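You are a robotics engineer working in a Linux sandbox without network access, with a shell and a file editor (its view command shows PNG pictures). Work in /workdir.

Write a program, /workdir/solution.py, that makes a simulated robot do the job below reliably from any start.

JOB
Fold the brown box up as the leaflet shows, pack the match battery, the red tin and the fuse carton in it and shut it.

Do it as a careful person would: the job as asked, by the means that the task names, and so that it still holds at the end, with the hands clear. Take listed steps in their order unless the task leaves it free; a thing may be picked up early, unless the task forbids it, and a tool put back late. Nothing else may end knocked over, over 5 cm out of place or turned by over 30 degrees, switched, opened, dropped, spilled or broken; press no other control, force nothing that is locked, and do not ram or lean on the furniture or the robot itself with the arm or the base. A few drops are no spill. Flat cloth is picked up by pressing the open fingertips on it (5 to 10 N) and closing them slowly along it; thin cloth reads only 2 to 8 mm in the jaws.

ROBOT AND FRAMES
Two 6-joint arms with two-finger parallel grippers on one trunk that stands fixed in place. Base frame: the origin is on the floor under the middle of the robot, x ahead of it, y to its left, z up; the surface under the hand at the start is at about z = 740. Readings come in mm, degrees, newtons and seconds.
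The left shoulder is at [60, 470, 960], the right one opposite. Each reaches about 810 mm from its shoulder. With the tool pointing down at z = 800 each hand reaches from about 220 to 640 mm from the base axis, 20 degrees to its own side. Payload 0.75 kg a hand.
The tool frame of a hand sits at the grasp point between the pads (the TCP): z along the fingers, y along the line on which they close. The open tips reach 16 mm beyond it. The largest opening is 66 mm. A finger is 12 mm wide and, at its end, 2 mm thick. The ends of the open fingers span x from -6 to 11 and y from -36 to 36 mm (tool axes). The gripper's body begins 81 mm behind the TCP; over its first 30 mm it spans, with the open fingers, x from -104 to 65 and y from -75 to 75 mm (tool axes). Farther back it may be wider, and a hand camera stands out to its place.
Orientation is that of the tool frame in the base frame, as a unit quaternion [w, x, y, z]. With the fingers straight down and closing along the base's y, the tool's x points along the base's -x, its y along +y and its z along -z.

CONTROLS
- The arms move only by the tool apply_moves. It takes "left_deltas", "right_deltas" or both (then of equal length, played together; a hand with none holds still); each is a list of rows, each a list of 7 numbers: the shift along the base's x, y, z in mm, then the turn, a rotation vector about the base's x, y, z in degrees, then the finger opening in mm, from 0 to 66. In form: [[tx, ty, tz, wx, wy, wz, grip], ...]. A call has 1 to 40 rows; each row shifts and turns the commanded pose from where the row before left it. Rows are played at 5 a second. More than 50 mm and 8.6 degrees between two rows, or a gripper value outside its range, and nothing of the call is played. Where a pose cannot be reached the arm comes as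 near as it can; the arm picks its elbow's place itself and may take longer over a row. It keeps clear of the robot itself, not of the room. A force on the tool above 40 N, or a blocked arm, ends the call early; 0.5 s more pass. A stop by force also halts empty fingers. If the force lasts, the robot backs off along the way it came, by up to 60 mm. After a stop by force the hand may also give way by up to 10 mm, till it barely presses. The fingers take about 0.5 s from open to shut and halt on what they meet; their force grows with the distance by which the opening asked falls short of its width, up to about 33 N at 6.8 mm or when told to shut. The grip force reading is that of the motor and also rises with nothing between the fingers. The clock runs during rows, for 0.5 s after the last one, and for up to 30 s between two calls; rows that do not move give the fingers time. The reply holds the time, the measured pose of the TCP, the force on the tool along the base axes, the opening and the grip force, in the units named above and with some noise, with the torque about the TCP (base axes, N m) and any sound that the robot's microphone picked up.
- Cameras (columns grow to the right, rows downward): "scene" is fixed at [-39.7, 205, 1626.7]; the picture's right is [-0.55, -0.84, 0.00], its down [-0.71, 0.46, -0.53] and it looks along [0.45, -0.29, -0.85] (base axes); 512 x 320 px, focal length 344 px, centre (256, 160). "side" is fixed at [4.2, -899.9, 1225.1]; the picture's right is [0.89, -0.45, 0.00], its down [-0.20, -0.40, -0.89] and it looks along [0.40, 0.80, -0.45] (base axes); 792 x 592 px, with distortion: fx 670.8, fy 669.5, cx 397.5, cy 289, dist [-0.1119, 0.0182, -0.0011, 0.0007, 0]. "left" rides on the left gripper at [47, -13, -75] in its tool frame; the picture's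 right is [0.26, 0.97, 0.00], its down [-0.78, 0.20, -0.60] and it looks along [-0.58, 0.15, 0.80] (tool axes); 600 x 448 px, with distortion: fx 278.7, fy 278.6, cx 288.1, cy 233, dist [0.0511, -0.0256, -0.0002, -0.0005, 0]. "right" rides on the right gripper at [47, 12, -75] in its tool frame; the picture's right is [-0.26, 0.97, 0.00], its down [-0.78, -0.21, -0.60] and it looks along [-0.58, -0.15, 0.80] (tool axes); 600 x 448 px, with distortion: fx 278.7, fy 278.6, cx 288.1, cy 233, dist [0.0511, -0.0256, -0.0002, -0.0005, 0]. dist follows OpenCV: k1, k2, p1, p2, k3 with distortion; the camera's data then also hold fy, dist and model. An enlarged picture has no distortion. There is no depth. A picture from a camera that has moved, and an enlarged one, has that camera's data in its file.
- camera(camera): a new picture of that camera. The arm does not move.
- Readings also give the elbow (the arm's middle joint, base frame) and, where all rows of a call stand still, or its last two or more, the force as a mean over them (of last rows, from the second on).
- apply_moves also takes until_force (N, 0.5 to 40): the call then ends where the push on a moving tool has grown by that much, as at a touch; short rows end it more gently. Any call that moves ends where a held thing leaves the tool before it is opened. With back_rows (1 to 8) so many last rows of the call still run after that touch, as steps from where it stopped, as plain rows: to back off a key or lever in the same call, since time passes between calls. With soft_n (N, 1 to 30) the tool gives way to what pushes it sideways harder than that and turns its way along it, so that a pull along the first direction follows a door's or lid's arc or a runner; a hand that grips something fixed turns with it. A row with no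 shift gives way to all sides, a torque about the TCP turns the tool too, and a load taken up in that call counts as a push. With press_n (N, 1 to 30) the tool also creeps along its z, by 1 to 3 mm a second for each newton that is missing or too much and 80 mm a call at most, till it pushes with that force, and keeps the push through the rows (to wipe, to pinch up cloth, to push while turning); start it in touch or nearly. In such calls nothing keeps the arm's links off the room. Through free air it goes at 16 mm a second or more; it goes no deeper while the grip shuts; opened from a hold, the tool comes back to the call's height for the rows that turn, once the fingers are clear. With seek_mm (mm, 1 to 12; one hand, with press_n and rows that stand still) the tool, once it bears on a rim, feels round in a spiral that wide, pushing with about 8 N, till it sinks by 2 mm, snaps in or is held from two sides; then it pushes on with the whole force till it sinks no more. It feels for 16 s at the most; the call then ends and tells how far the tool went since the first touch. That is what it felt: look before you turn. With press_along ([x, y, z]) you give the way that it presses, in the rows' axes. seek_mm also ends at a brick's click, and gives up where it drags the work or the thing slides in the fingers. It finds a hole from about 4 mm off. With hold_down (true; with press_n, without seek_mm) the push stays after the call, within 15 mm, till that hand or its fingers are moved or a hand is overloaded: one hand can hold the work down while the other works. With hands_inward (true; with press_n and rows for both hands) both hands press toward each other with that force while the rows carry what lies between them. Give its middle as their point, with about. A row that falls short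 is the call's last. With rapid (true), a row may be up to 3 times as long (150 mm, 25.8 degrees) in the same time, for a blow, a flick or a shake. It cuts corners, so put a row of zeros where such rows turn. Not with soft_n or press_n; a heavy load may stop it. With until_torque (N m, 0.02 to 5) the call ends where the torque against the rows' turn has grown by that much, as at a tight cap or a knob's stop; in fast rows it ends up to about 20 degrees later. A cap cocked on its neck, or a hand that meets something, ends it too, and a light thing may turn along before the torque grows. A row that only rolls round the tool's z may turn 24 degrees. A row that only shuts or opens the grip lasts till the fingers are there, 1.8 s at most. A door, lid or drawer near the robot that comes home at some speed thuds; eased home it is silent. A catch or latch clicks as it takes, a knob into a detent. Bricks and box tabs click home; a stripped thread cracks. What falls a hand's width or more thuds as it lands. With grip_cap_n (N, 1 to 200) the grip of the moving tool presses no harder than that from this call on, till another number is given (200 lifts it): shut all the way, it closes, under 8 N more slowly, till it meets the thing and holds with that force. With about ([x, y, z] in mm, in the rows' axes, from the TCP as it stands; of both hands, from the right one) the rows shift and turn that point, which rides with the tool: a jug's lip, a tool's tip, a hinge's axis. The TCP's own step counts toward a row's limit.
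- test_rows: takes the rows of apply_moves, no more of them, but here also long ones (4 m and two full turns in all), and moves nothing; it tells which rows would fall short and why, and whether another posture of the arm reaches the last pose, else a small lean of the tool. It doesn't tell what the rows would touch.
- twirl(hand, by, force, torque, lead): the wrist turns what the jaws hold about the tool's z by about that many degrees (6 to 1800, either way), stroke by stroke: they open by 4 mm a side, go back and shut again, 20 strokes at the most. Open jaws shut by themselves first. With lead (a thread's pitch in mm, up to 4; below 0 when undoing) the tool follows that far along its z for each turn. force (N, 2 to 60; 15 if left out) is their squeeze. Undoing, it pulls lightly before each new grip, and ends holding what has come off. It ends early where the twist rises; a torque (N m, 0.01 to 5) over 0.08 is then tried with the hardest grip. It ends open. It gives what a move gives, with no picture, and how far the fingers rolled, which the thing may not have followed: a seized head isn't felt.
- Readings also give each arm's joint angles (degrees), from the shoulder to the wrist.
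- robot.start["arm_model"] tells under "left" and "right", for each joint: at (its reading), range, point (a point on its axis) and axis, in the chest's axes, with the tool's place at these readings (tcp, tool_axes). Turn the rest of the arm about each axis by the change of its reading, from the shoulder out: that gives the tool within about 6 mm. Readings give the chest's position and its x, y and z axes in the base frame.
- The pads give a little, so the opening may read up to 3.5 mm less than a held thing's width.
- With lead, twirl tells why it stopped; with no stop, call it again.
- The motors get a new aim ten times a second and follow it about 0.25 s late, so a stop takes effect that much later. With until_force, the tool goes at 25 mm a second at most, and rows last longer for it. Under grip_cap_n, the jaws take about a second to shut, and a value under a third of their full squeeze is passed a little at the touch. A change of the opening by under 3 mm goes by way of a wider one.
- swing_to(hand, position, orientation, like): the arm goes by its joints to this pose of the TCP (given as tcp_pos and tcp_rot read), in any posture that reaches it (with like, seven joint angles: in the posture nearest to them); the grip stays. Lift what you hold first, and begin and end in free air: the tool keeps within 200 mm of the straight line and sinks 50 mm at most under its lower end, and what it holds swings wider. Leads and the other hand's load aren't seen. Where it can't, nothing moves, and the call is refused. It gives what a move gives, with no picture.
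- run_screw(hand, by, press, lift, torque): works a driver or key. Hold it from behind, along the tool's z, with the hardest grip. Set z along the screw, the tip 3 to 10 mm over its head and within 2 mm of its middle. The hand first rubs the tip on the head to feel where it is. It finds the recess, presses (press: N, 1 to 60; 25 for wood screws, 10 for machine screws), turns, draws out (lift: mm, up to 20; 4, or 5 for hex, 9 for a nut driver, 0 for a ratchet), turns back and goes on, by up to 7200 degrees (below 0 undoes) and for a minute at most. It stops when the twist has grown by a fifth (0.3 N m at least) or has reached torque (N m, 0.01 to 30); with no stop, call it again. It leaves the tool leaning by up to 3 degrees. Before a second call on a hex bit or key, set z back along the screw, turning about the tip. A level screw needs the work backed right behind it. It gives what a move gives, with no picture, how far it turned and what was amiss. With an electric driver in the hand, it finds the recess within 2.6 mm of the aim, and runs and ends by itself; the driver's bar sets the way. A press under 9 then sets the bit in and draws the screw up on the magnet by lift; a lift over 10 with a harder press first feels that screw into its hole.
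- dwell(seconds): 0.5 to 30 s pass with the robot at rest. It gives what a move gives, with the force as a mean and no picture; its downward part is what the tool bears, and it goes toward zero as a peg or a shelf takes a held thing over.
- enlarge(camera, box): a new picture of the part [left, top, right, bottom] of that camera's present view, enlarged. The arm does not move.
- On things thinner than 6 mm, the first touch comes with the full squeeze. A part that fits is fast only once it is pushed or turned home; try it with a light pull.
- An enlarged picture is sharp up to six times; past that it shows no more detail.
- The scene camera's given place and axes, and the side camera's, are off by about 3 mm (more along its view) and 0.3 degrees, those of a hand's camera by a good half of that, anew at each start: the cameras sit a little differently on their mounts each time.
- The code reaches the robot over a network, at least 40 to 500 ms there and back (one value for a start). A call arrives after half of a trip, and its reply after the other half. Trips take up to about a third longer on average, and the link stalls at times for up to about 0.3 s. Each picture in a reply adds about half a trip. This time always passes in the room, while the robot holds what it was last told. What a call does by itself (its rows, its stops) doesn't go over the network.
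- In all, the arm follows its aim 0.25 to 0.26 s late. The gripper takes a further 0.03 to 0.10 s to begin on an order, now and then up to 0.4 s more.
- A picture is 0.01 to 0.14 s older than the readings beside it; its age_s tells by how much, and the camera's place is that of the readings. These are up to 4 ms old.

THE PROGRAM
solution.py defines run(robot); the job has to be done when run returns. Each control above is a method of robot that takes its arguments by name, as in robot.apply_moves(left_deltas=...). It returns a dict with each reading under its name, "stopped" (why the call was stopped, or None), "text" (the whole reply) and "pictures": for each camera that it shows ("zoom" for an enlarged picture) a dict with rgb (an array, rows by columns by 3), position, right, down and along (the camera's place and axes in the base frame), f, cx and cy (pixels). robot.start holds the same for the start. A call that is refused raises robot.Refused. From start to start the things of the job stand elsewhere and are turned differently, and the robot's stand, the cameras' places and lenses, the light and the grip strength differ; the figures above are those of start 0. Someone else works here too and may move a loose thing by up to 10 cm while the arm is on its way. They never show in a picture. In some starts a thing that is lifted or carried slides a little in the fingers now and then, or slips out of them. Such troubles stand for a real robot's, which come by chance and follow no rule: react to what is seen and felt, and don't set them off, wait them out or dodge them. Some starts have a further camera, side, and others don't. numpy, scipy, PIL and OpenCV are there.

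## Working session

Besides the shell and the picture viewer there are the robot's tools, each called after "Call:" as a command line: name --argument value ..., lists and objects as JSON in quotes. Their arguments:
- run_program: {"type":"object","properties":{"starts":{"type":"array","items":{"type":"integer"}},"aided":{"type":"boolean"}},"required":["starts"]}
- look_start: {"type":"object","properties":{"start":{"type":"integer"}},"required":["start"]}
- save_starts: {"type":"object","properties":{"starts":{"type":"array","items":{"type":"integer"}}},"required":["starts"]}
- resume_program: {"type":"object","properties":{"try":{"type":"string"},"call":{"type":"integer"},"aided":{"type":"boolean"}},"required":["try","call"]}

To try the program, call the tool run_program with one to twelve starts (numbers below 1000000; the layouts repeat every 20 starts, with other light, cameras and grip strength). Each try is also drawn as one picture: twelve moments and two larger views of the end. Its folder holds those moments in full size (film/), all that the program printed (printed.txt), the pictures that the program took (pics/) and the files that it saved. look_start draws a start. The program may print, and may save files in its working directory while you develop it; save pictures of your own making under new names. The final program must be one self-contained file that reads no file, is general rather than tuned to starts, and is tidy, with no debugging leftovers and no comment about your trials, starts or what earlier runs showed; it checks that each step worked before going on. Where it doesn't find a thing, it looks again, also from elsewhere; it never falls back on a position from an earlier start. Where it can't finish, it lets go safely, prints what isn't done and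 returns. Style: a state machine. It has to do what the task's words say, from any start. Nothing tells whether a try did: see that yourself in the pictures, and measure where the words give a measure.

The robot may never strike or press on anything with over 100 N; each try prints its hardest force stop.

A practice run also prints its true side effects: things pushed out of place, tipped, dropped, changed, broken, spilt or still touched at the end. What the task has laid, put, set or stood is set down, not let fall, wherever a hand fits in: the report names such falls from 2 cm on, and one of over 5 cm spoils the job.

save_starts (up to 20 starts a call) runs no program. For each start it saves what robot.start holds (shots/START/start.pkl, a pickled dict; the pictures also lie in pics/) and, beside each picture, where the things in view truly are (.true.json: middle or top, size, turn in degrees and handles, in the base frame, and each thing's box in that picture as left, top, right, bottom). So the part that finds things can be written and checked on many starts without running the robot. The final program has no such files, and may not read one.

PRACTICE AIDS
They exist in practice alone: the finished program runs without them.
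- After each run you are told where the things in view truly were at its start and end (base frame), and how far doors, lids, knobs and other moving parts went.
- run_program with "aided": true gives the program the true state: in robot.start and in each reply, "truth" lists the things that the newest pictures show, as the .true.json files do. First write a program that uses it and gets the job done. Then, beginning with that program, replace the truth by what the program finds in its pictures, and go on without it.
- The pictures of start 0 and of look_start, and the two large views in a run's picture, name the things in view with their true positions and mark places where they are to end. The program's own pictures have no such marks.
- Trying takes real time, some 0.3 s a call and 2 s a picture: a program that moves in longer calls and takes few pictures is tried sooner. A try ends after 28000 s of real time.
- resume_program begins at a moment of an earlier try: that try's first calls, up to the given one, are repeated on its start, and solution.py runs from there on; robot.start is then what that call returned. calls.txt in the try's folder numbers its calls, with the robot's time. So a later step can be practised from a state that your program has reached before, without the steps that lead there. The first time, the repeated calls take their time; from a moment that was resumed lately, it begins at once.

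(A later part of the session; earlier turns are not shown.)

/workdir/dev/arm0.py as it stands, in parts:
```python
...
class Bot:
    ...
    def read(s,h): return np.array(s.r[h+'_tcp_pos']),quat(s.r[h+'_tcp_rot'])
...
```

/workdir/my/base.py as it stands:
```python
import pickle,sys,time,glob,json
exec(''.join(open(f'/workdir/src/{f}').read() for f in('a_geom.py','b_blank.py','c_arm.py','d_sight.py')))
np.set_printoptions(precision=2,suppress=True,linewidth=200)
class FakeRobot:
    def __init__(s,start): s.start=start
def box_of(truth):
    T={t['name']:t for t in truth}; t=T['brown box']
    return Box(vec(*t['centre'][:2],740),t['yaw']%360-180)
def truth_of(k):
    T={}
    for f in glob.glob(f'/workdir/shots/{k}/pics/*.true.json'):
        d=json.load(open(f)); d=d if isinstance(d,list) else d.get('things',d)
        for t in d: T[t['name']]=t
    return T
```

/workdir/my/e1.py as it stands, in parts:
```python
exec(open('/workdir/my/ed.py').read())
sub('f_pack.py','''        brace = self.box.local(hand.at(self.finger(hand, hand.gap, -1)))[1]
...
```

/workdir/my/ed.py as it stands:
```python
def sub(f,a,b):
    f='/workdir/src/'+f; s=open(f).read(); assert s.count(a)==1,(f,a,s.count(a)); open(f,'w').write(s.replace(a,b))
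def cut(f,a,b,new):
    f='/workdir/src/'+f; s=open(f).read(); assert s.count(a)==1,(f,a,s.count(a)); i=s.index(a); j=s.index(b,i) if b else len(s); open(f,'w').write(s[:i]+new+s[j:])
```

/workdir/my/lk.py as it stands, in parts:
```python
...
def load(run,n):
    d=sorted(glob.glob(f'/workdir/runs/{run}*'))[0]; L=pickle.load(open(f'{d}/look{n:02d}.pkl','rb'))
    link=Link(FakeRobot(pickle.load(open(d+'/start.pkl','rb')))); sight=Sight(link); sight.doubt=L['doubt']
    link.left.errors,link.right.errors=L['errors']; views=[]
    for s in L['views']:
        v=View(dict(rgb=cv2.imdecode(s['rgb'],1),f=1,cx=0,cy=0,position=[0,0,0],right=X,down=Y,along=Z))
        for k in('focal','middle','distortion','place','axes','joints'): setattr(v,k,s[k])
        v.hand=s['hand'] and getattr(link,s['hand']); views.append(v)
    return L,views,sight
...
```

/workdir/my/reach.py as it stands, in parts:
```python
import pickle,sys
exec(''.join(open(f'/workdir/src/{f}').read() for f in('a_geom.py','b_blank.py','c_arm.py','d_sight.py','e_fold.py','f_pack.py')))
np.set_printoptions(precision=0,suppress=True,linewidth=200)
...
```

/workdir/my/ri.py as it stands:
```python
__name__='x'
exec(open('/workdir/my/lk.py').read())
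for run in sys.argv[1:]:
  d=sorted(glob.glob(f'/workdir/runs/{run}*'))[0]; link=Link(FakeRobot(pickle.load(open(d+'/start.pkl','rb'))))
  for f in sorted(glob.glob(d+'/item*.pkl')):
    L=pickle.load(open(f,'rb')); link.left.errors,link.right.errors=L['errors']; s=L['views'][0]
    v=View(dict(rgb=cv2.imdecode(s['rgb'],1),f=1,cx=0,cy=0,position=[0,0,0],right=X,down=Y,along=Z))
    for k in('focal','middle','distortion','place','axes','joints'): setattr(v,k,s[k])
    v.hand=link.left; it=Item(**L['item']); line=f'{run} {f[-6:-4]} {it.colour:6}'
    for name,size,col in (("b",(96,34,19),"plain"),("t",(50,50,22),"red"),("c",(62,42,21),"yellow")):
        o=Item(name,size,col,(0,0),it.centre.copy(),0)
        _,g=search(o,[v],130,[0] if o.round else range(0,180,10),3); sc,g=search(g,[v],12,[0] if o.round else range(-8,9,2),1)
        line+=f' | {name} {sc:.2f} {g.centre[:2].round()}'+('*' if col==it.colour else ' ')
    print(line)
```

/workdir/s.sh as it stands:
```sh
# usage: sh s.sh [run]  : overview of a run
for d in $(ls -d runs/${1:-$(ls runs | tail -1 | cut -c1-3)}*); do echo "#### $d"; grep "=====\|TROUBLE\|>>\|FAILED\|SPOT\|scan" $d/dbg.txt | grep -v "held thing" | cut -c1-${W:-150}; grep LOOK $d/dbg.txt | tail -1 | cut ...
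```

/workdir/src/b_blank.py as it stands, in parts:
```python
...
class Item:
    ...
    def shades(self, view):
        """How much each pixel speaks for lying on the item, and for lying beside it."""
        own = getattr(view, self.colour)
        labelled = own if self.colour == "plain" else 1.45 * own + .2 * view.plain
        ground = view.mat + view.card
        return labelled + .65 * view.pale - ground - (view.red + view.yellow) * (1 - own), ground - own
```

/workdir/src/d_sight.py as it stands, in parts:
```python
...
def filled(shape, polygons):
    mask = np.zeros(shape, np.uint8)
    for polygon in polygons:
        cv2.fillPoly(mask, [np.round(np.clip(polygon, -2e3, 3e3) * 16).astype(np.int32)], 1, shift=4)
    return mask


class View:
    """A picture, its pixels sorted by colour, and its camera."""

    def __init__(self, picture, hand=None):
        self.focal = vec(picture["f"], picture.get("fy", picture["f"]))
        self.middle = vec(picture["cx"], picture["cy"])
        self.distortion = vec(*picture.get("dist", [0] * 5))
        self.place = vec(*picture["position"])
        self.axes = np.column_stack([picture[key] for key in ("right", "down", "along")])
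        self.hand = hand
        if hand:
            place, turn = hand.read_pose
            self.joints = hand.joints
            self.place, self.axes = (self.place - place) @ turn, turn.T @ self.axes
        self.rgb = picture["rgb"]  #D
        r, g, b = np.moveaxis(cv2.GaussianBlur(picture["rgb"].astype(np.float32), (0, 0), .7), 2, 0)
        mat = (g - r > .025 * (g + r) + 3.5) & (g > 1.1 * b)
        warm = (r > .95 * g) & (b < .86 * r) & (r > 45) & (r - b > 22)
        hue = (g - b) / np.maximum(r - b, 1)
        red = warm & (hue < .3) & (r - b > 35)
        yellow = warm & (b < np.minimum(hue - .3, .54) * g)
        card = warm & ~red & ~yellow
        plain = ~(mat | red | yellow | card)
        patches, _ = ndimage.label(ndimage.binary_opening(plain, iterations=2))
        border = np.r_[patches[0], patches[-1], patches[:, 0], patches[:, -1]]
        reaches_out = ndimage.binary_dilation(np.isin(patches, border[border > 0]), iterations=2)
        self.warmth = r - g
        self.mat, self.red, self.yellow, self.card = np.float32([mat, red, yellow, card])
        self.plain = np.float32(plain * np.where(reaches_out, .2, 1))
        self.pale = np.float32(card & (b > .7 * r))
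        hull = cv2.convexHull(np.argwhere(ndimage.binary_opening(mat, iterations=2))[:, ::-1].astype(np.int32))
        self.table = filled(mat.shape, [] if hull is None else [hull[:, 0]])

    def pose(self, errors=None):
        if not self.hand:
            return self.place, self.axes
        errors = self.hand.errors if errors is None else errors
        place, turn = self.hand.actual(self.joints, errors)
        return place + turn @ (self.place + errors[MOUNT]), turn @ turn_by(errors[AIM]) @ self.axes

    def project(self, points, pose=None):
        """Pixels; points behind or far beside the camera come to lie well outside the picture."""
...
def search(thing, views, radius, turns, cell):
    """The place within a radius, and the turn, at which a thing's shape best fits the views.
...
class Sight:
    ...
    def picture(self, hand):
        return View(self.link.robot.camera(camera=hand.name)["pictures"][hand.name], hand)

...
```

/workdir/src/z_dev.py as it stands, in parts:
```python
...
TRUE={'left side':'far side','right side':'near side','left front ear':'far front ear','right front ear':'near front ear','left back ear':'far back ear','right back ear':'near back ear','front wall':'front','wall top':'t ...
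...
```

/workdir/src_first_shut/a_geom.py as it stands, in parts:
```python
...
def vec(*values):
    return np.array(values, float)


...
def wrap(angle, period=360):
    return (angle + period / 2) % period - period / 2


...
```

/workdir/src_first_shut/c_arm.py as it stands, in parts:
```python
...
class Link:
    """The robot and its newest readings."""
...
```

```bash
cd /workdir && cp -r src src_088 && python3 - <<'E'
exec(open('/workdir/my/ed.py').read())
sub('d_sight.py','''class View:
    """A picture, its pixels''','''def islands(mask, anchors):
    """The patches of a mask that hold no pixel of the anchors."""
    patches, _ = ndimage.label(ndimage.binary_opening(mask, iterations=2))
    anchored = np.isin(patches, patches[anchors & (patches > 0)])
    return mask & ~ndimage.binary_dilation(anchored, iterations=2)


class View:
    """A picture, its pixels''')
cut('d_sight.py','''        r, g, b = np.moveaxis(''','''    def pose(self''','''        self.sort(picture["rgb"])

    def sort(self, rgb):
        """The battery is `plain`, like the fingers, the leaflet and the room, but it lies apart."""
        r, g, b = np.moveaxis(cv2.GaussianBlur(rgb.astype(np.float32), (0, 0), .7), 2, 0)
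        mat = (g - r > .025 * (g + r) + 3.5) & (g > 1.1 * b)
        warm = (r > .95 * g) & (b < .86 * r) & (r > 45) & (r - b > 22)
        hue = (g - b) / np.maximum(r - b, 1)
        red = warm & (hue < .3) & (r - b > 35)
        yellow = warm & (b < np.minimum(hue - .3, .54) * g)
        card = warm & ~red & ~yellow
        plain = ~(mat | red | yellow | card)
        hull = cv2.convexHull(np.argwhere(ndimage.binary_opening(mat, iterations=2))[:, ::-1].astype(np.int32))
        self.table = filled(mat.shape, [] if hull is None else [hull[:, 0]])
        border = np.pad(np.zeros_like(mat)[1:-1, 1:-1], 1, constant_values=True)
        apart = islands(plain, border)
        if self.hand and mat.any():
            dark = plain & (self.table > 0) & (g < np.median(g[mat]))
            apart |= islands(dark, border | self.fingers(mat.shape))
        self.warmth = r - g
        self.mat, self.red, self.yellow, self.card = np.float32([mat, red, yellow, card])
        self.plain = np.float32(plain * np.where(apart, 1, .2))
        self.pale = np.float32(card & (b > .7 * r))

    def fingers(self, shape):
        """Pixels that lie on the hand's own fingers."""
        lines = [np.array([vec(4, side * (self.hand.gap / 2 + 2), z) for z in (8, -30)]) for side in (1, -1)]
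        return filled(shape, [self.project(line, (self.place, self.axes)) for line in lines]) > 0

''')
s=open('/workdir/my/lk.py').read()
s=s.replace("v.hand=s['hand'] and getattr(link,s['hand']); views","v.hand=s['hand'] and getattr(link,s['hand']); v.sort(v.rgb); views"); open('/workdir/my/lk.py','w').write(s)
s=open('/workdir/my/ri.py').read()
s=s.replace("v.hand=link.left;","v.hand=link.left; v.sort(v.rgb);"); open('/workdir/my/ri.py','w').write(s)
E
cat > my/iv.py <<'E'
# python3 my/iv.py RUN N...: item views with classes
__name__='x'
exec(open('/workdir/my/lk.py').read())
d=sorted(glob.glob(f'/workdir/runs/{sys.argv[1]}*'))[0]; link=Link(FakeRobot(pickle.load(open(d+'/start.pkl','rb')))); ims=[]
for n in sys.argv[2:]:
    L=pickle.load(open(f'{d}/item{int(n):02d}.pkl','rb')); link.left.errors,link.right.errors=L['errors']; s=L['views'][0]
    v=View(dict(rgb=cv2.imdecode(s['rgb'],1),f=1,cx=0,cy=0,position=[0,0,0],right=X,down=Y,along=Z))
    for k in('focal','middle','distortion','place','axes','joints'): setattr(v,k,s[k])
    v.hand=link.left; v.sort(v.rgb)
    c=np.uint8(v.mat[...,None]*[0,110,0]+v.card[...,None]*[70,120,170]+v.plain[...,None]*[255,200,200]+v.red[...,None]*[0,0,255]+v.yellow[...,None]*[0,255,255]); im=v.rgb[...,::-1].copy()
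    f=v.fingers(v.mat.shape); c[f]=im[f]=(255,0,255); ims.append(cv2.resize(np.hstack([im,c]),(900,336),interpolation=cv2.INTER_AREA))
if len(ims)%2: ims.append(ims[0]*0)
cv2.imwrite('/workdir/my/a.png',np.vstack([np.hstack(ims[i:i+2]) for i in range(0,len(ims),2)]))
E
python3 my/iv.py 088_start38 22 24 25 26 27 29 30 40; python3 my/ri.py 088_start38 | head -20
```

```text
088_start38 22 plain  | b 0.87 [269. 288.]* | t 0.36 [293. 294.]  | c 0.40 [283. 294.] 
088_start38 24 plain  | b 0.31 [360. 399.]* | t 0.88 [443. 297.]  | c 0.27 [343. 401.] 
088_start38 25 plain  | b 0.41 [237. 202.]* | t 0.28 [209. 197.]  | c 0.29 [221. 200.] 
088_start38 26 plain  | b 0.68 [238. 200.]* | t 0.36 [260. 207.]  | c 0.36 [166. 122.] 
088_start38 27 plain  | b 0.60 [237. 200.]* | t 0.29 [261. 209.]  | c 0.32 [150. 121.] 
088_start38 28 plain  | b 0.69 [237. 200.]* | t 0.35 [261. 208.]  | c 0.38 [253. 203.] 
088_start38 29 plain  | b 0.64 [236. 200.]* | t 0.33 [261. 210.]  | c 0.36 [252. 210.] 
088_start38 30 plain  | b 0.29 [663.  97.]* | t 0.27 [593.  -9.]  | c 0.28 [589.  -1.] 
088_start38 31 plain  | b 0.30 [586.  -4.]* | t 0.31 [627. 130.]  | c 0.26 [583.  -7.] 
088_start38 33 plain  | b 0.35 [608. 121.]* | t 0.31 [631. 133.]  | c 0.28 [588.  -2.] 
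088_start38 34 plain  | b 0.31 [586.  -6.]* | t 0.23 [588.  -9.]  | c 0.26 [583.  -8.] 
088_start38 35 plain  | b 0.71 [237. 199.]* | t 0.35 [260. 208.]  | c 0.38 [251. 206.] 
088_start38 36 plain  | b 0.64 [237. 200.]* | t 0.31 [261. 211.]  | c 0.35 [253. 207.] 
088_start38 37 plain  | b 0.70 [238. 200.]* | t 0.36 [261. 207.]  | c 0.38 [252. 204.] 
088_start38 38 plain  | b 0.62 [237. 200.]* | t 0.30 [261. 209.]  | c 0.34 [151. 120.] 
088_start38 39 plain  | b 0.29 [664.  97.]* | t 0.26 [592.  -7.]  | c 0.29 [590.  -4.] 
088_start38 40 plain  | b 0.47 [669.  17.]* | t 0.27 [801. -31.]  | c 0.38 [802. -30.] 
088_start38 42 plain  | b 0.28 [587.  -7.]* | t 0.26 [599.  -9.]  | c 0.28 [593.  -9.] 
088_start38 43 plain  | b 0.43 [666.   5.]* | t 0.27 [807. -30.]  | c 0.36 [802. -30.] 
088_start38 44 plain  | b 0.69 [237. 200.]* | t 0.36 [260. 208.]  | c 0.38 [251. 205.] 
```

View /workdir/my/a.png

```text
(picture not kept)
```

```bash
cd /workdir && cat > my/bv.py <<'E'
__name__='x'
exec(open('/workdir/my/lk.py').read())
import re
from multiprocessing import Pool
def variant(v,k):
    r,g,b=np.moveaxis(cv2.GaussianBlur(v.rgb.astype(np.float32),(0,0),.7),2,0)
    mat=v.mat>0; plain=~(mat|(v.red>0)|(v.yellow>0)|(v.card>0))
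    border=np.pad(np.zeros_like(mat)[1:-1,1:-1],1,constant_values=True)
    dark=plain&(v.table>0)&(g<np.median(g[mat]) if mat.any() else False)
    A=islands(plain,border); D=islands(dark,border|v.fingers(mat.shape))
    F=ndimage.binary_fill_holes(ndimage.binary_closing(D,iterations=4))&~mat
    P,_=ndimage.label(A); AD=np.isin(P,P[ndimage.binary_opening(D,iterations=2)&(P>0)])
    return np.float32(np.where([A,A|F,F,AD|F][k],1,.2*plain))
def job(f):
    d=f.rsplit('/',1)[0]; link=Link(FakeRobot(pickle.load(open(d+'/start.pkl','rb'))))
    L=pickle.load(open(f,'rb'))
    if L['item']['colour']!='plain': return
    link.left.errors,link.right.errors=L['errors']; s=L['views'][0]
    v=View(dict(rgb=cv2.imdecode(s['rgb'],1),f=1,cx=0,cy=0,position=[0,0,0],right=X,down=Y,along=Z))
    for k in('focal','middle','distortion','place','axes','joints'): setattr(v,k,s[k])
    v.hand=link.left; v.sort(v.rgb); it=Item(**L['item']); line=f'{d[-11:]} {f[-6:-4]}'
    m=re.search(rf"SPOT {int(f[-6:-4])} .*TRUE \[([-\d.]+), ([-\d.]+), [\d.]+\] ([-\d.]+)",open(d+'/dbg.txt').read())
    t=vec(*map(float,m.groups())) if m else vec(*it.centre[:2],it.yaw)
    for k in range(4):
        v.plain=variant(v,k); o=replace(it,yaw=0)
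        _,g=search(o,[v],130,range(0,180,10),3); sc,g=search(g,[v],12,range(-8,9,2),1)
        line+=f' | {sc:.2f} {g.centre[0]-t[0]:4.0f} {g.centre[1]-t[1]:4.0f} {wrap(g.yaw-t[2],180):3.0f}'
    return line
fs=sorted(glob.glob('/workdir/runs/*/item*.pkl'))
fs=[f for f in fs if '088_start38' not in f or int(f[-6:-4])<45]
for f in fs:
    try: l=job(f)
    except Exception as e: l=f+str(e)
    if l: print(l)
E
time python3 my/bv.py
```

```text
067_start13 03 | 0.92    4    3   0 | 0.93    4    3   0 | 0.93    4    3   0 | 0.93    4    3   0
068_start13 03 | 0.93    5    1   0 | 0.93    5    1   0 | 0.93    5    1   0 | 0.93    5    1   0
/080_start9 07 | 0.86    2   -7   0 | 0.90    2   -7   0 | 0.90    2   -7   0 | 0.90    2   -7   0
/080_start9 08 | 0.90    3   -7   0 | 0.90    3   -7   0 | 0.90    3   -7   0 | 0.90    3   -7   0
/080_start9 12 | 0.80   -2   -5  -1 | 0.82   -2   -5  -1 | 0.69   -2   -5  -1 | 0.82   -2   -5  -1
084_start33 07 | 0.92    4    2   0 | 0.92    4    2   0 | 0.92    4    2   0 | 0.92    4    2   0
086_start33 03 | 0.91    4    1   0 | 0.92    4    1   0 | 0.92    4    1   0 | 0.92    4    1   0
086_start33 22 | 0.93    1    3   0 | 0.93    1    3   0 | 0.93    1    3   0 | 0.93    2    3   0
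086_start33 26 | 0.82    2    2   3 | 0.83    2    2   3 | 0.81    2    2   3 | 0.83    2    2   3
087_start36 03 | 0.87    5   -5   0 | 0.91    5   -5   0 | 0.91    5   -5   0 | 0.91    5   -5   0
088_start25 03 | 0.82    8    1  -1 | 0.86    8    1  -1 | 0.86    8    1  -1 | 0.86    8    1  -1
088_start25 21 | 0.88    6    2   0 | 0.92    7    2   0 | 0.92    7    2   0 | 0.92    7    2   0
088_start25 25 | 0.73    7    1  -1 | 0.77    7    1  -1 | 0.76    7    1  -3 | 0.77    7    1  -1
088_start34 20 | 0.67    1    0   1 | 0.83    1    0   1 | 0.83    1    0   1 | 0.83    1    0   1
088_start34 24 | 0.54   -1    0   3 | 0.54   -1    0   3 | 0.44   -1    0   3 | 0.54   -1    0   3
088_start38 22 | 0.87    0    3   1 | 0.89    0    3   1 | 0.89    0    3   1 | 0.89    0    3   1
088_start38 24 | 0.31  125  202  -4 | 0.31  125  202  -4 | 0.31  125  202  -4 | 0.31  125  202  -4
088_start38 25 | 0.41    2    5  -2 | 0.41    2    5  -2 | 0.41    2    5  -2 | 0.41    2    5  -2
088_start38 26 | 0.46    3    3   0 | 0.81    3    3   0 | 0.81    3    3   0 | 0.81    3    3   0
088_start38 27 | 0.42    2    3   0 | 0.76    2    3   0 | 0.76    2    3   0 | 0.76    2    3   0
088_start38 28 | 0.46    3    3   0 | 0.81    2    3   0 | 0.81    2    3   0 | 0.81    2    3   0
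088_start38 29 | 0.43    3    4   0 | 0.77    1    3   0 | 0.77    1    3   0 | 0.77    1    3   0
088_start38 30 | 0.29  428 -100  34 | 0.29  428 -100  34 | 0.29  428 -100  34 | 0.29  428 -100  34
088_start38 31 | 0.30  351 -201  78 | 0.30  351 -201  78 | 0.31  351 -201  78 | 0.31  351 -201  78
088_start38 33 | 0.35  373  -76  -4 | 0.35  373  -76  -4 | 0.29  364 -196 -52 | 0.29  364 -196 -52
088_start38 34 | 0.31  351 -203  78 | 0.31  351 -203  78 | 0.31  351 -204  78 | 0.31  351 -204  78
088_start38 35 | 0.48    4    3   0 | 0.83    2    2   0 | 0.83    2    2   0 | 0.83    2    2   0
088_start38 36 | 0.44    2    3   0 | 0.78    2    3   0 | 0.78    2    3   0 | 0.78    2    3   0
088_start38 37 | 0.47    3    3   0 | 0.82    3    3   0 | 0.82    3    3   0 | 0.82    3    3   0
088_start38 38 | 0.42    2    3   0 | 0.77    2    3   0 | 0.77    2    3   0 | 0.77    2    3   0
088_start38 39 | 0.29  429 -100  32 | 0.29  429 -100  32 | 0.29  429 -100  32 | 0.29  429 -100  32
088_start38 40 | 0.47  434 -180  54 | 0.47  434 -180  54 | 0.27  425 -208  52 | 0.27  425 -208  52
088_start38 42 | 0.28  352 -204  78 | 0.28  352 -204  78 | 0.28  352 -204  78 | 0.28  352 -204  78
088_start38 43 | 0.43  431 -192  52 | 0.43  431 -192  52 | 0.27  423 -206  46 | 0.27  423 -206  46
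088_start38 44 | 0.46    3    3   0 | 0.81    2    3   0 | 0.81    2    3   0 | 0.81    2    3   0
real	0m11.585s
user	0m11.287s
sys	0m0.256s
```

```bash
cd /workdir && python3 my/iv.py 088_start34 24 20 && cp my/a.png my/b.png && python3 my/iv.py 088_start25 25 21 && python3 -c "
import cv2,numpy as np
cv2.imwrite('/workdir/my/a.png',np.vstack([cv2.imread('/workdir/my/b.png'),cv2.imread('/workdir/my/a.png')]))"
```

```text
(no output)
```

View /workdir/my/a.png

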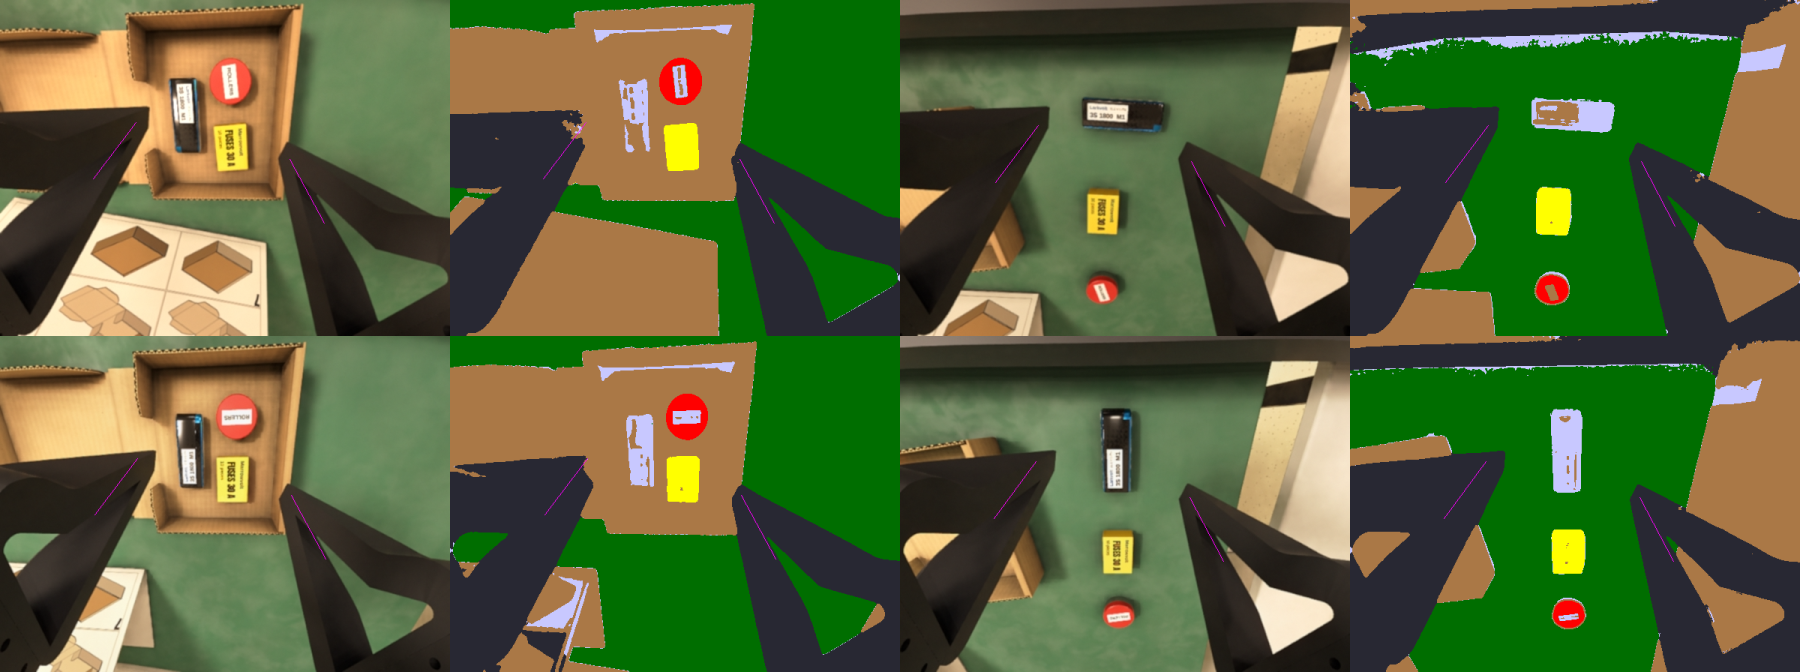

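```bash
cd /workdir && cat > my/bw.py <<'E'
__name__='x'
exec(open('/workdir/my/lk.py').read())
ims=[]
for run,n in (('088_start34',24),('088_start34',20),('088_start25',25),('086_start33',26),('080_start9',12),('088_start38',27),('088_start38',40),('087_start36',3)):
    L=pickle.load(open(f'/workdir/runs/{run}/item{n:02d}.pkl','rb')); s=L['views'][0]
    v=View(dict(rgb=cv2.imdecode(s['rgb'],1),f=1,cx=0,cy=0,position=[0,0,0],right=X,down=Y,along=Z))
    r,g,b=np.moveaxis(cv2.GaussianBlur(v.rgb.astype(np.float32),(0,0),.7),2,0)
    m=np.median(g[v.mat>0]); print(run,n,m,np.median(r[v.card>0]))
    q=np.maximum(r,g)/m; c=np.zeros(q.shape+(3,),np.uint8)
    for t,col in ((1,(90,0,0)),(.85,(0,120,0)),(.7,(0,0,255)),(.55,(255,255,255))): c[(q<t)&(v.mat==0)]=col
    ims.append(cv2.resize(np.hstack([v.rgb[...,::-1],c]),(900,336),interpolation=cv2.INTER_AREA))
cv2.imwrite('/workdir/my/a.png',np.vstack([np.hstack(ims[i:i+2]) for i in range(0,len(ims),2)]))
E
python3 my/bw.py
```

```text
088_start34 24 130.19513 206.06155
088_start34 20 113.85441 190.4131
088_start25 25 133.49852 185.28928
086_start33 26 134.26158 175.06052
080_start9 12 135.16196 198.58466
088_start38 27 142.15067 139.42046
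088_start38 40 135.16357 207.85791
087_start36 3 110.5105 200.40817
```

View /workdir/my/a.png

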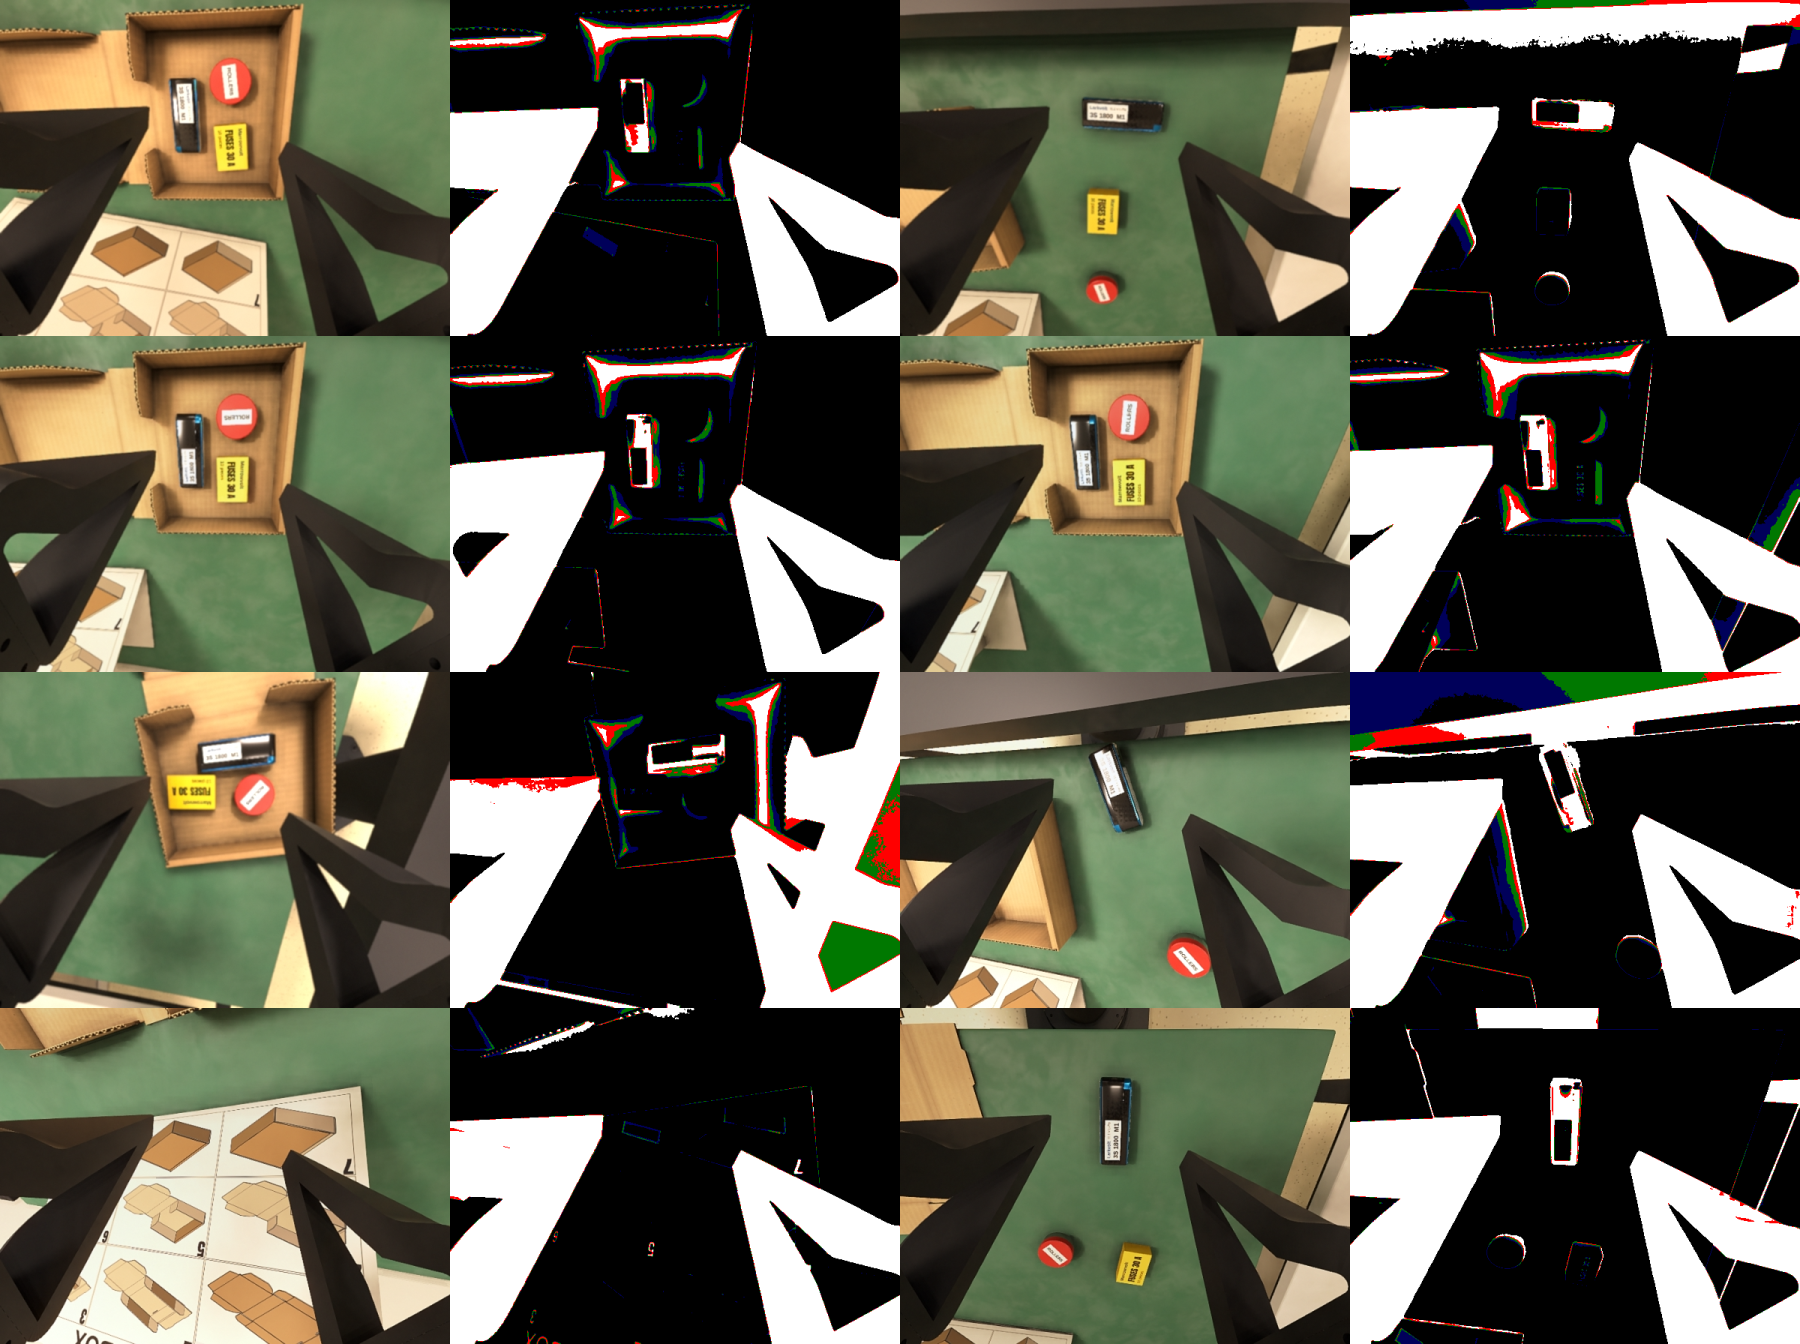

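```bash
cd /workdir && python3 - <<'E'
exec(open('/workdir/my/ed.py').read())
cut('d_sight.py','def islands(','class View:','''def islands(mask, seeds, anchors):
    """The patches of a mask that hold one of the seeds and none of the anchors."""
    patches, _ = ndimage.label(ndimage.binary_opening(mask, iterations=2))
    seeded, anchored = (np.isin(patches, patches[pixels & (patches > 0)]) for pixels in (seeds, anchors))
    return ndimage.binary_propagation(seeded & ~anchored, mask=mask & ~ndimage.binary_dilation(anchored, iterations=2))


''')
cut('d_sight.py','    def sort(self','    def fingers(','''    def sort(self, rgb):
        r, g, b = np.moveaxis(cv2.GaussianBlur(rgb.astype(np.float32), (0, 0), .7), 2, 0)
        mat = (g - r > .025 * (g + r) + 3.5) & (g > 1.1 * b)
        warm = (r > .95 * g) & (b < .86 * r) & (r > 45) & (r - b > 22)
        hue = (g - b) / np.maximum(r - b, 1)
        red = warm & (hue < .3) & (r - b > 35)
        yellow = warm & (b < np.minimum(hue - .3, .54) * g)
        card = warm & ~red & ~yellow
        plain = ~(mat | red | yellow | card)
        hull = cv2.convexHull(np.argwhere(ndimage.binary_opening(mat, iterations=2))[:, ::-1].astype(np.int32))
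        self.table = filled(mat.shape, [] if hull is None else [hull[:, 0]])
        dark = ~mat & (np.maximum(r, g) < .7 * np.median(np.r_[g[mat], 120]))
        self.warmth = r - g
        self.mat, self.red, self.yellow, self.card, self.plain = np.float32([mat, red, yellow, card, plain])
        self.pale = np.float32(card & (b > .7 * r))
        self.black = np.float32(self.black_things(plain, dark) & ~mat)

    def black_things(self, plain, dark):
        """What is black and lies apart from the fingers and the room, with the label that it bears."""
        anchors, within = np.pad(np.zeros_like(dark)[1:-1, 1:-1], 1, constant_values=True), True
        if self.hand:
            anchors, within = anchors | self.fingers(dark.shape), self.table > 0
        seeds = ndimage.binary_opening(dark, iterations=2)
        things = islands(plain & within, seeds, anchors) | islands(dark & within, seeds, anchors)
        return ndimage.binary_fill_holes(ndimage.binary_closing(things, iterations=4))

''')
cut('b_blank.py','''        own = getattr(view, self.colour)''',None,'''        own, ground = getattr(view, self.colour), view.mat + view.card
        if self.colour == "black":
            ground, labelled = ground * (1 - own), np.maximum(own, .2 * view.plain)
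        else:
            labelled = 1.45 * own + .2 * view.plain * (1 - view.black)
        others = (view.red + view.yellow) * (1 - own)
        return labelled + .65 * view.pale * ground - ground - others, ground - own
''')
sub('g_job.py','"plain"','"black"')
s=open('/workdir/my/ri.py').read()
s=s.replace('(96,34,19),"plain"','(96,34,19),"black"').replace("col==it.colour","col==it.colour.replace('plain','black')"); open('/workdir/my/ri.py','w').write(s)
for f in ('iv','lk'):
    s=open(f'/workdir/my/{f}.py').read().replace("v.plain[...,None]*[255,200,200]","v.black[...,None]*[150,100,85]"); open(f'/workdir/my/{f}.py','w').write(s)
E
python3 my/ri.py 067_start13 068_start13 080_start9 084_start33 086_start33 087_start36 088_start25 088_start34 088_start38 | head -75
```

```text
067_start13 03 plain  | b 0.93 [385. 148.]* | t 0.82 [349.  19.]  | c 0.35 [447. 257.] 
067_start13 04 red    | b 0.35 [436. 125.]  | t 0.91 [349.  21.]* | c 0.35 [418. 126.] 
067_start13 05 yellow | b 0.36 [ 427. -160.]  | t 0.28 [ 439. -137.]  | c 0.98 [519. -46.]*
067_start13 07 yellow | b 0.37 [ 430. -149.]  | t 0.27 [ 442. -125.]  | c 1.01 [519. -46.]*
067_start13 09 yellow | b 0.37 [ 428. -148.]  | t 0.27 [490.  64.]  | c 1.04 [519. -46.]*
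067_start13 11 yellow | b 0.36 [ 428. -152.]  | t 0.27 [488.  60.]  | c 1.01 [519. -45.]*
067_start13 13 yellow | b 0.36 [ 429. -150.]  | t 0.27 [486.  63.]  | c 1.00 [519. -46.]*
067_start13 15 yellow | b 0.36 [ 428. -149.]  | t 0.27 [487.  63.]  | c 1.00 [519. -46.]*
067_start13 17 yellow | b 0.37 [ 426. -146.]  | t 0.27 [487.  66.]  | c 1.00 [519. -46.]*
067_start13 19 yellow | b 0.37 [ 428. -147.]  | t 0.27 [486.  65.]  | c 1.00 [519. -45.]*
067_start13 21 yellow | b 0.37 [ 427. -147.]  | t 0.28 [487.  66.]  | c 1.00 [519. -46.]*
067_start13 23 yellow | b 0.37 [ 431. -153.]  | t 0.27 [ 444. -129.]  | c 1.04 [519. -46.]*
068_start13 03 plain  | b 0.93 [386. 146.]* | t 0.87 [349.  19.]  | c 0.35 [449. 260.] 
068_start13 04 red    | b 0.35 [433. 129.]  | t 0.89 [349.  21.]* | c 0.34 [416. 130.] 
068_start13 05 yellow | b 0.35 [ 427. -156.]  | t 0.27 [491.  63.]  | c 1.00 [519. -45.]*
068_start13 06 yellow | b 0.35 [348. -60.]  | t 0.27 [402. 171.]  | c 0.99 [427.  58.]*
080_start9 07 plain  | b 0.91 [604. 143.]* | t 0.38 [600.  33.]  | c 0.32 [692. 281.] 
080_start9 08 plain  | b 0.92 [529. 186.]* | t 0.31 [605. 301.]  | c 0.34 [611. 307.] 
080_start9 09 red    | b 0.37 [494. -62.]  | t 0.87 [601.  32.]* | c 0.33 [511. -63.] 
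080_start9 10 red    | b 0.36 [403.  -0.]  | t 0.61 [486. 125.]* | c 0.59 [377. 265.] 
080_start9 11 yellow | b 0.38 [459. 390.]  | t 0.31 [446. 368.]  | c 0.76 [380. 268.]*
080_start9 12 plain  | b 0.77 [356.   6.]* | t 0.77 [324.  51.]  | c 0.97 [405.  62.] 
080_start9 13 red    | b 0.77 [357.   7.]  | t 0.74 [324.  51.]* | c 0.96 [406.  62.] 
080_start9 14 yellow | b 0.77 [357.   7.]  | t 0.74 [324.  52.]  | c 0.96 [405.  62.]*
084_start33 03 yellow | b 0.92 [385. 148.]  | t 0.70 [348.  19.]  | c 0.35 [452. 259.]*
084_start33 04 yellow | b 0.92 [385. 147.]  | t 0.77 [350.  21.]  | c 0.34 [462. 246.]*
084_start33 05 yellow | b 0.92 [385. 147.]  | t 0.31 [442. 252.]  | c 0.34 [448. 259.]*
084_start33 06 yellow | b 0.92 [385. 147.]  | t 0.70 [349.  21.]  | c 0.34 [452. 240.]*
084_start33 07 plain  | b 0.92 [385. 147.]* | t 0.74 [349.  21.]  | c 0.34 [458. 258.] 
084_start33 08 yellow | b 0.36 [467. 263.]  | t 0.30 [458. 240.]  | c 0.34 [463. 247.]*
084_start33 09 yellow | b 0.34 [614.  67.]  | t 0.30 [589.  66.]  | c 1.02 [519. -45.]*
084_start33 10 yellow | b 0.33 [602.  85.]  | t 0.30 [588.  65.]  | c 1.02 [519. -45.]*
084_start33 11 yellow | b 0.34 [588.  48.]  | t 0.29 [573.  29.]  | c 1.00 [518. -45.]*
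084_start33 12 red    | b 0.35 [469. 256.]  | t 0.30 [458. 231.]* | c 0.34 [465. 239.] 
084_start33 13 red    | b 0.35 [427. 139.]  | t 0.90 [348.  20.]* | c 0.34 [422. 122.] 
084_start33 14 yellow | b 0.39 [ 362. -248.]  | t 0.30 [ 345. -271.]  | c 0.98 [518. -45.]*
084_start33 15 yellow | b 0.36 [ 419. -134.]  | t 0.28 [ 386. -208.]  | c 1.02 [519. -45.]*
084_start33 16 yellow | b 0.38 [ 364. -217.]  | t 0.29 [ 343. -243.]  | c 1.01 [519. -45.]*
084_start33 17 yellow | b 0.36 [ 409. -159.]  | t 0.29 [ 346. -261.]  | c 0.98 [519. -45.]*
084_start33 18 yellow | b 0.38 [ 423. -165.]  | t 0.30 [ 357. -251.]  | c 0.99 [519. -45.]*
084_start33 19 yellow | b 0.39 [ 373. -205.]  | t 0.30 [ 349. -239.]  | c 1.03 [519. -45.]*
084_start33 20 yellow | b 0.38 [ 364. -216.]  | t 0.29 [ 345. -239.]  | c 1.02 [519. -45.]*
084_start33 21 yellow | b 0.38 [ 416. -176.]  | t 0.28 [ 361. -249.]  | c 1.01 [519. -45.]*
084_start33 22 yellow | b 0.38 [ 424. -165.]  | t 0.27 [ 438. -145.]  | c 1.00 [519. -45.]*
084_start33 23 yellow | b 0.34 [490.  92.]  | t 0.27 [488.  68.]  | c 1.00 [519. -45.]*
084_start33 24 yellow | b 0.35 [ 416. -138.]  | t 0.27 [ 427. -139.]  | c 1.02 [519. -45.]*
084_start33 25 yellow | b 0.37 [ 418. -178.]  | t 0.27 [ 430. -157.]  | c 1.01 [519. -45.]*
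084_start33 26 yellow | b 0.35 [ 423. -165.]  | t 0.27 [ 438. -161.]  | c 1.00 [519. -45.]*
084_start33 27 yellow | b 0.36 [ 373. -207.]  | t 0.29 [ 379. -204.]  | c 1.02 [519. -45.]*
084_start33 28 yellow | b 0.39 [ 368. -214.]  | t 0.29 [ 345. -241.]  | c 1.02 [518. -45.]*
084_start33 29 yellow | b 0.36 [ 408. -162.]  | t 0.29 [ 390. -219.]  | c 1.00 [519. -46.]*
084_start33 30 yellow | b 0.37 [ 423. -173.]  | t 0.28 [ 384. -229.]  | c 1.00 [519. -45.]*
084_start33 31 yellow | b 0.36 [ 414. -135.]  | t 0.29 [ 381. -206.]  | c 1.03 [519. -45.]*
084_start33 32 yellow | b 0.35 [ 411. -137.]  | t 0.29 [ 342. -245.]  | c 1.02 [519. -45.]*
084_start33 33 yellow | b 0.39 [ 363. -217.]  | t 0.29 [ 343. -242.]  | c 1.02 [519. -45.]*
084_start33 34 yellow | b 0.35 [ 419. -139.]  | t 0.29 [ 382. -213.]  | c 1.02 [519. -45.]*
084_start33 35 yellow | b 0.39 [ 372. -207.]  | t 0.27 [ 426. -134.]  | c 1.04 [519. -45.]*
084_start33 36 yellow | b 0.39 [ 361. -216.]  | t 0.29 [ 341. -241.]  | c 1.03 [519. -45.]*
084_start33 37 yellow | b 0.38 [ 416. -175.]  | t 0.29 [ 353. -257.]  | c 1.00 [519. -45.]*
086_start33 03 plain  | b 0.92 [385. 146.]* | t 0.71 [349.  21.]  | c 0.35 [457. 255.] 
086_start33 04 red    | b 0.35 [437. 126.]  | t 0.91 [348.  20.]* | c 0.34 [419. 126.] 
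086_start33 05 yellow | b 0.36 [ 413. -137.]  | t 0.27 [ 433. -131.]  | c 1.01 [518. -45.]*
086_start33 06 yellow | b 0.34 [527. 167.]  | t 0.29 [456. -60.]  | c 1.05 [424.  63.]*
086_start33 22 plain  | b 0.93 [376. 269.]* | t 0.30 [446. 369.]  | c 0.34 [451. 376.] 
086_start33 23 red    | b 0.33 [569. 139.]  | t 0.88 [531. 269.]* | c 0.32 [555. 145.] 
086_start33 24 yellow | b 0.35 [353. 388.]  | t 0.30 [342. 364.]  | c 1.02 [269. 268.]*
086_start33 26 plain  | b 0.72 [366.  17.]* | t 0.88 [318.  66.]  | c 1.13 [398.  77.] 
086_start33 27 red    | b 0.73 [366.  18.]  | t 0.90 [318.  67.]* | c 1.12 [397.  77.] 
086_start33 28 yellow | b 0.73 [365.  17.]  | t 0.92 [318.  66.]  | c 1.13 [397.  77.]*
087_start36 03 plain  | b 0.92 [328. 100.]* | t 0.31 [391. 205.]  | c 0.34 [340. -10.] 
087_start36 04 yellow | b 0.34 [635. 240.]  | t 0.89 [510.  13.]  | c 1.02 [539. 126.]*
087_start36 05 red    | b 0.34 [599. 136.]  | t 0.89 [512.   8.]* | c 0.32 [ 534. -122.] 
087_start36 06 red    | b 0.34 [542. 189.]  | t 0.90 [445.  79.]* | c 0.34 [524. 191.] 
088_start25 03 plain  | b 0.90 [269. 190.]* | t 0.87 [392.  88.]  | c 0.35 [341. 308.] 
088_start25 04 red    | b 0.34 [429. -20.]  | t 0.95 [393.  88.]* | c 1.07 [477. 132.] 
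```

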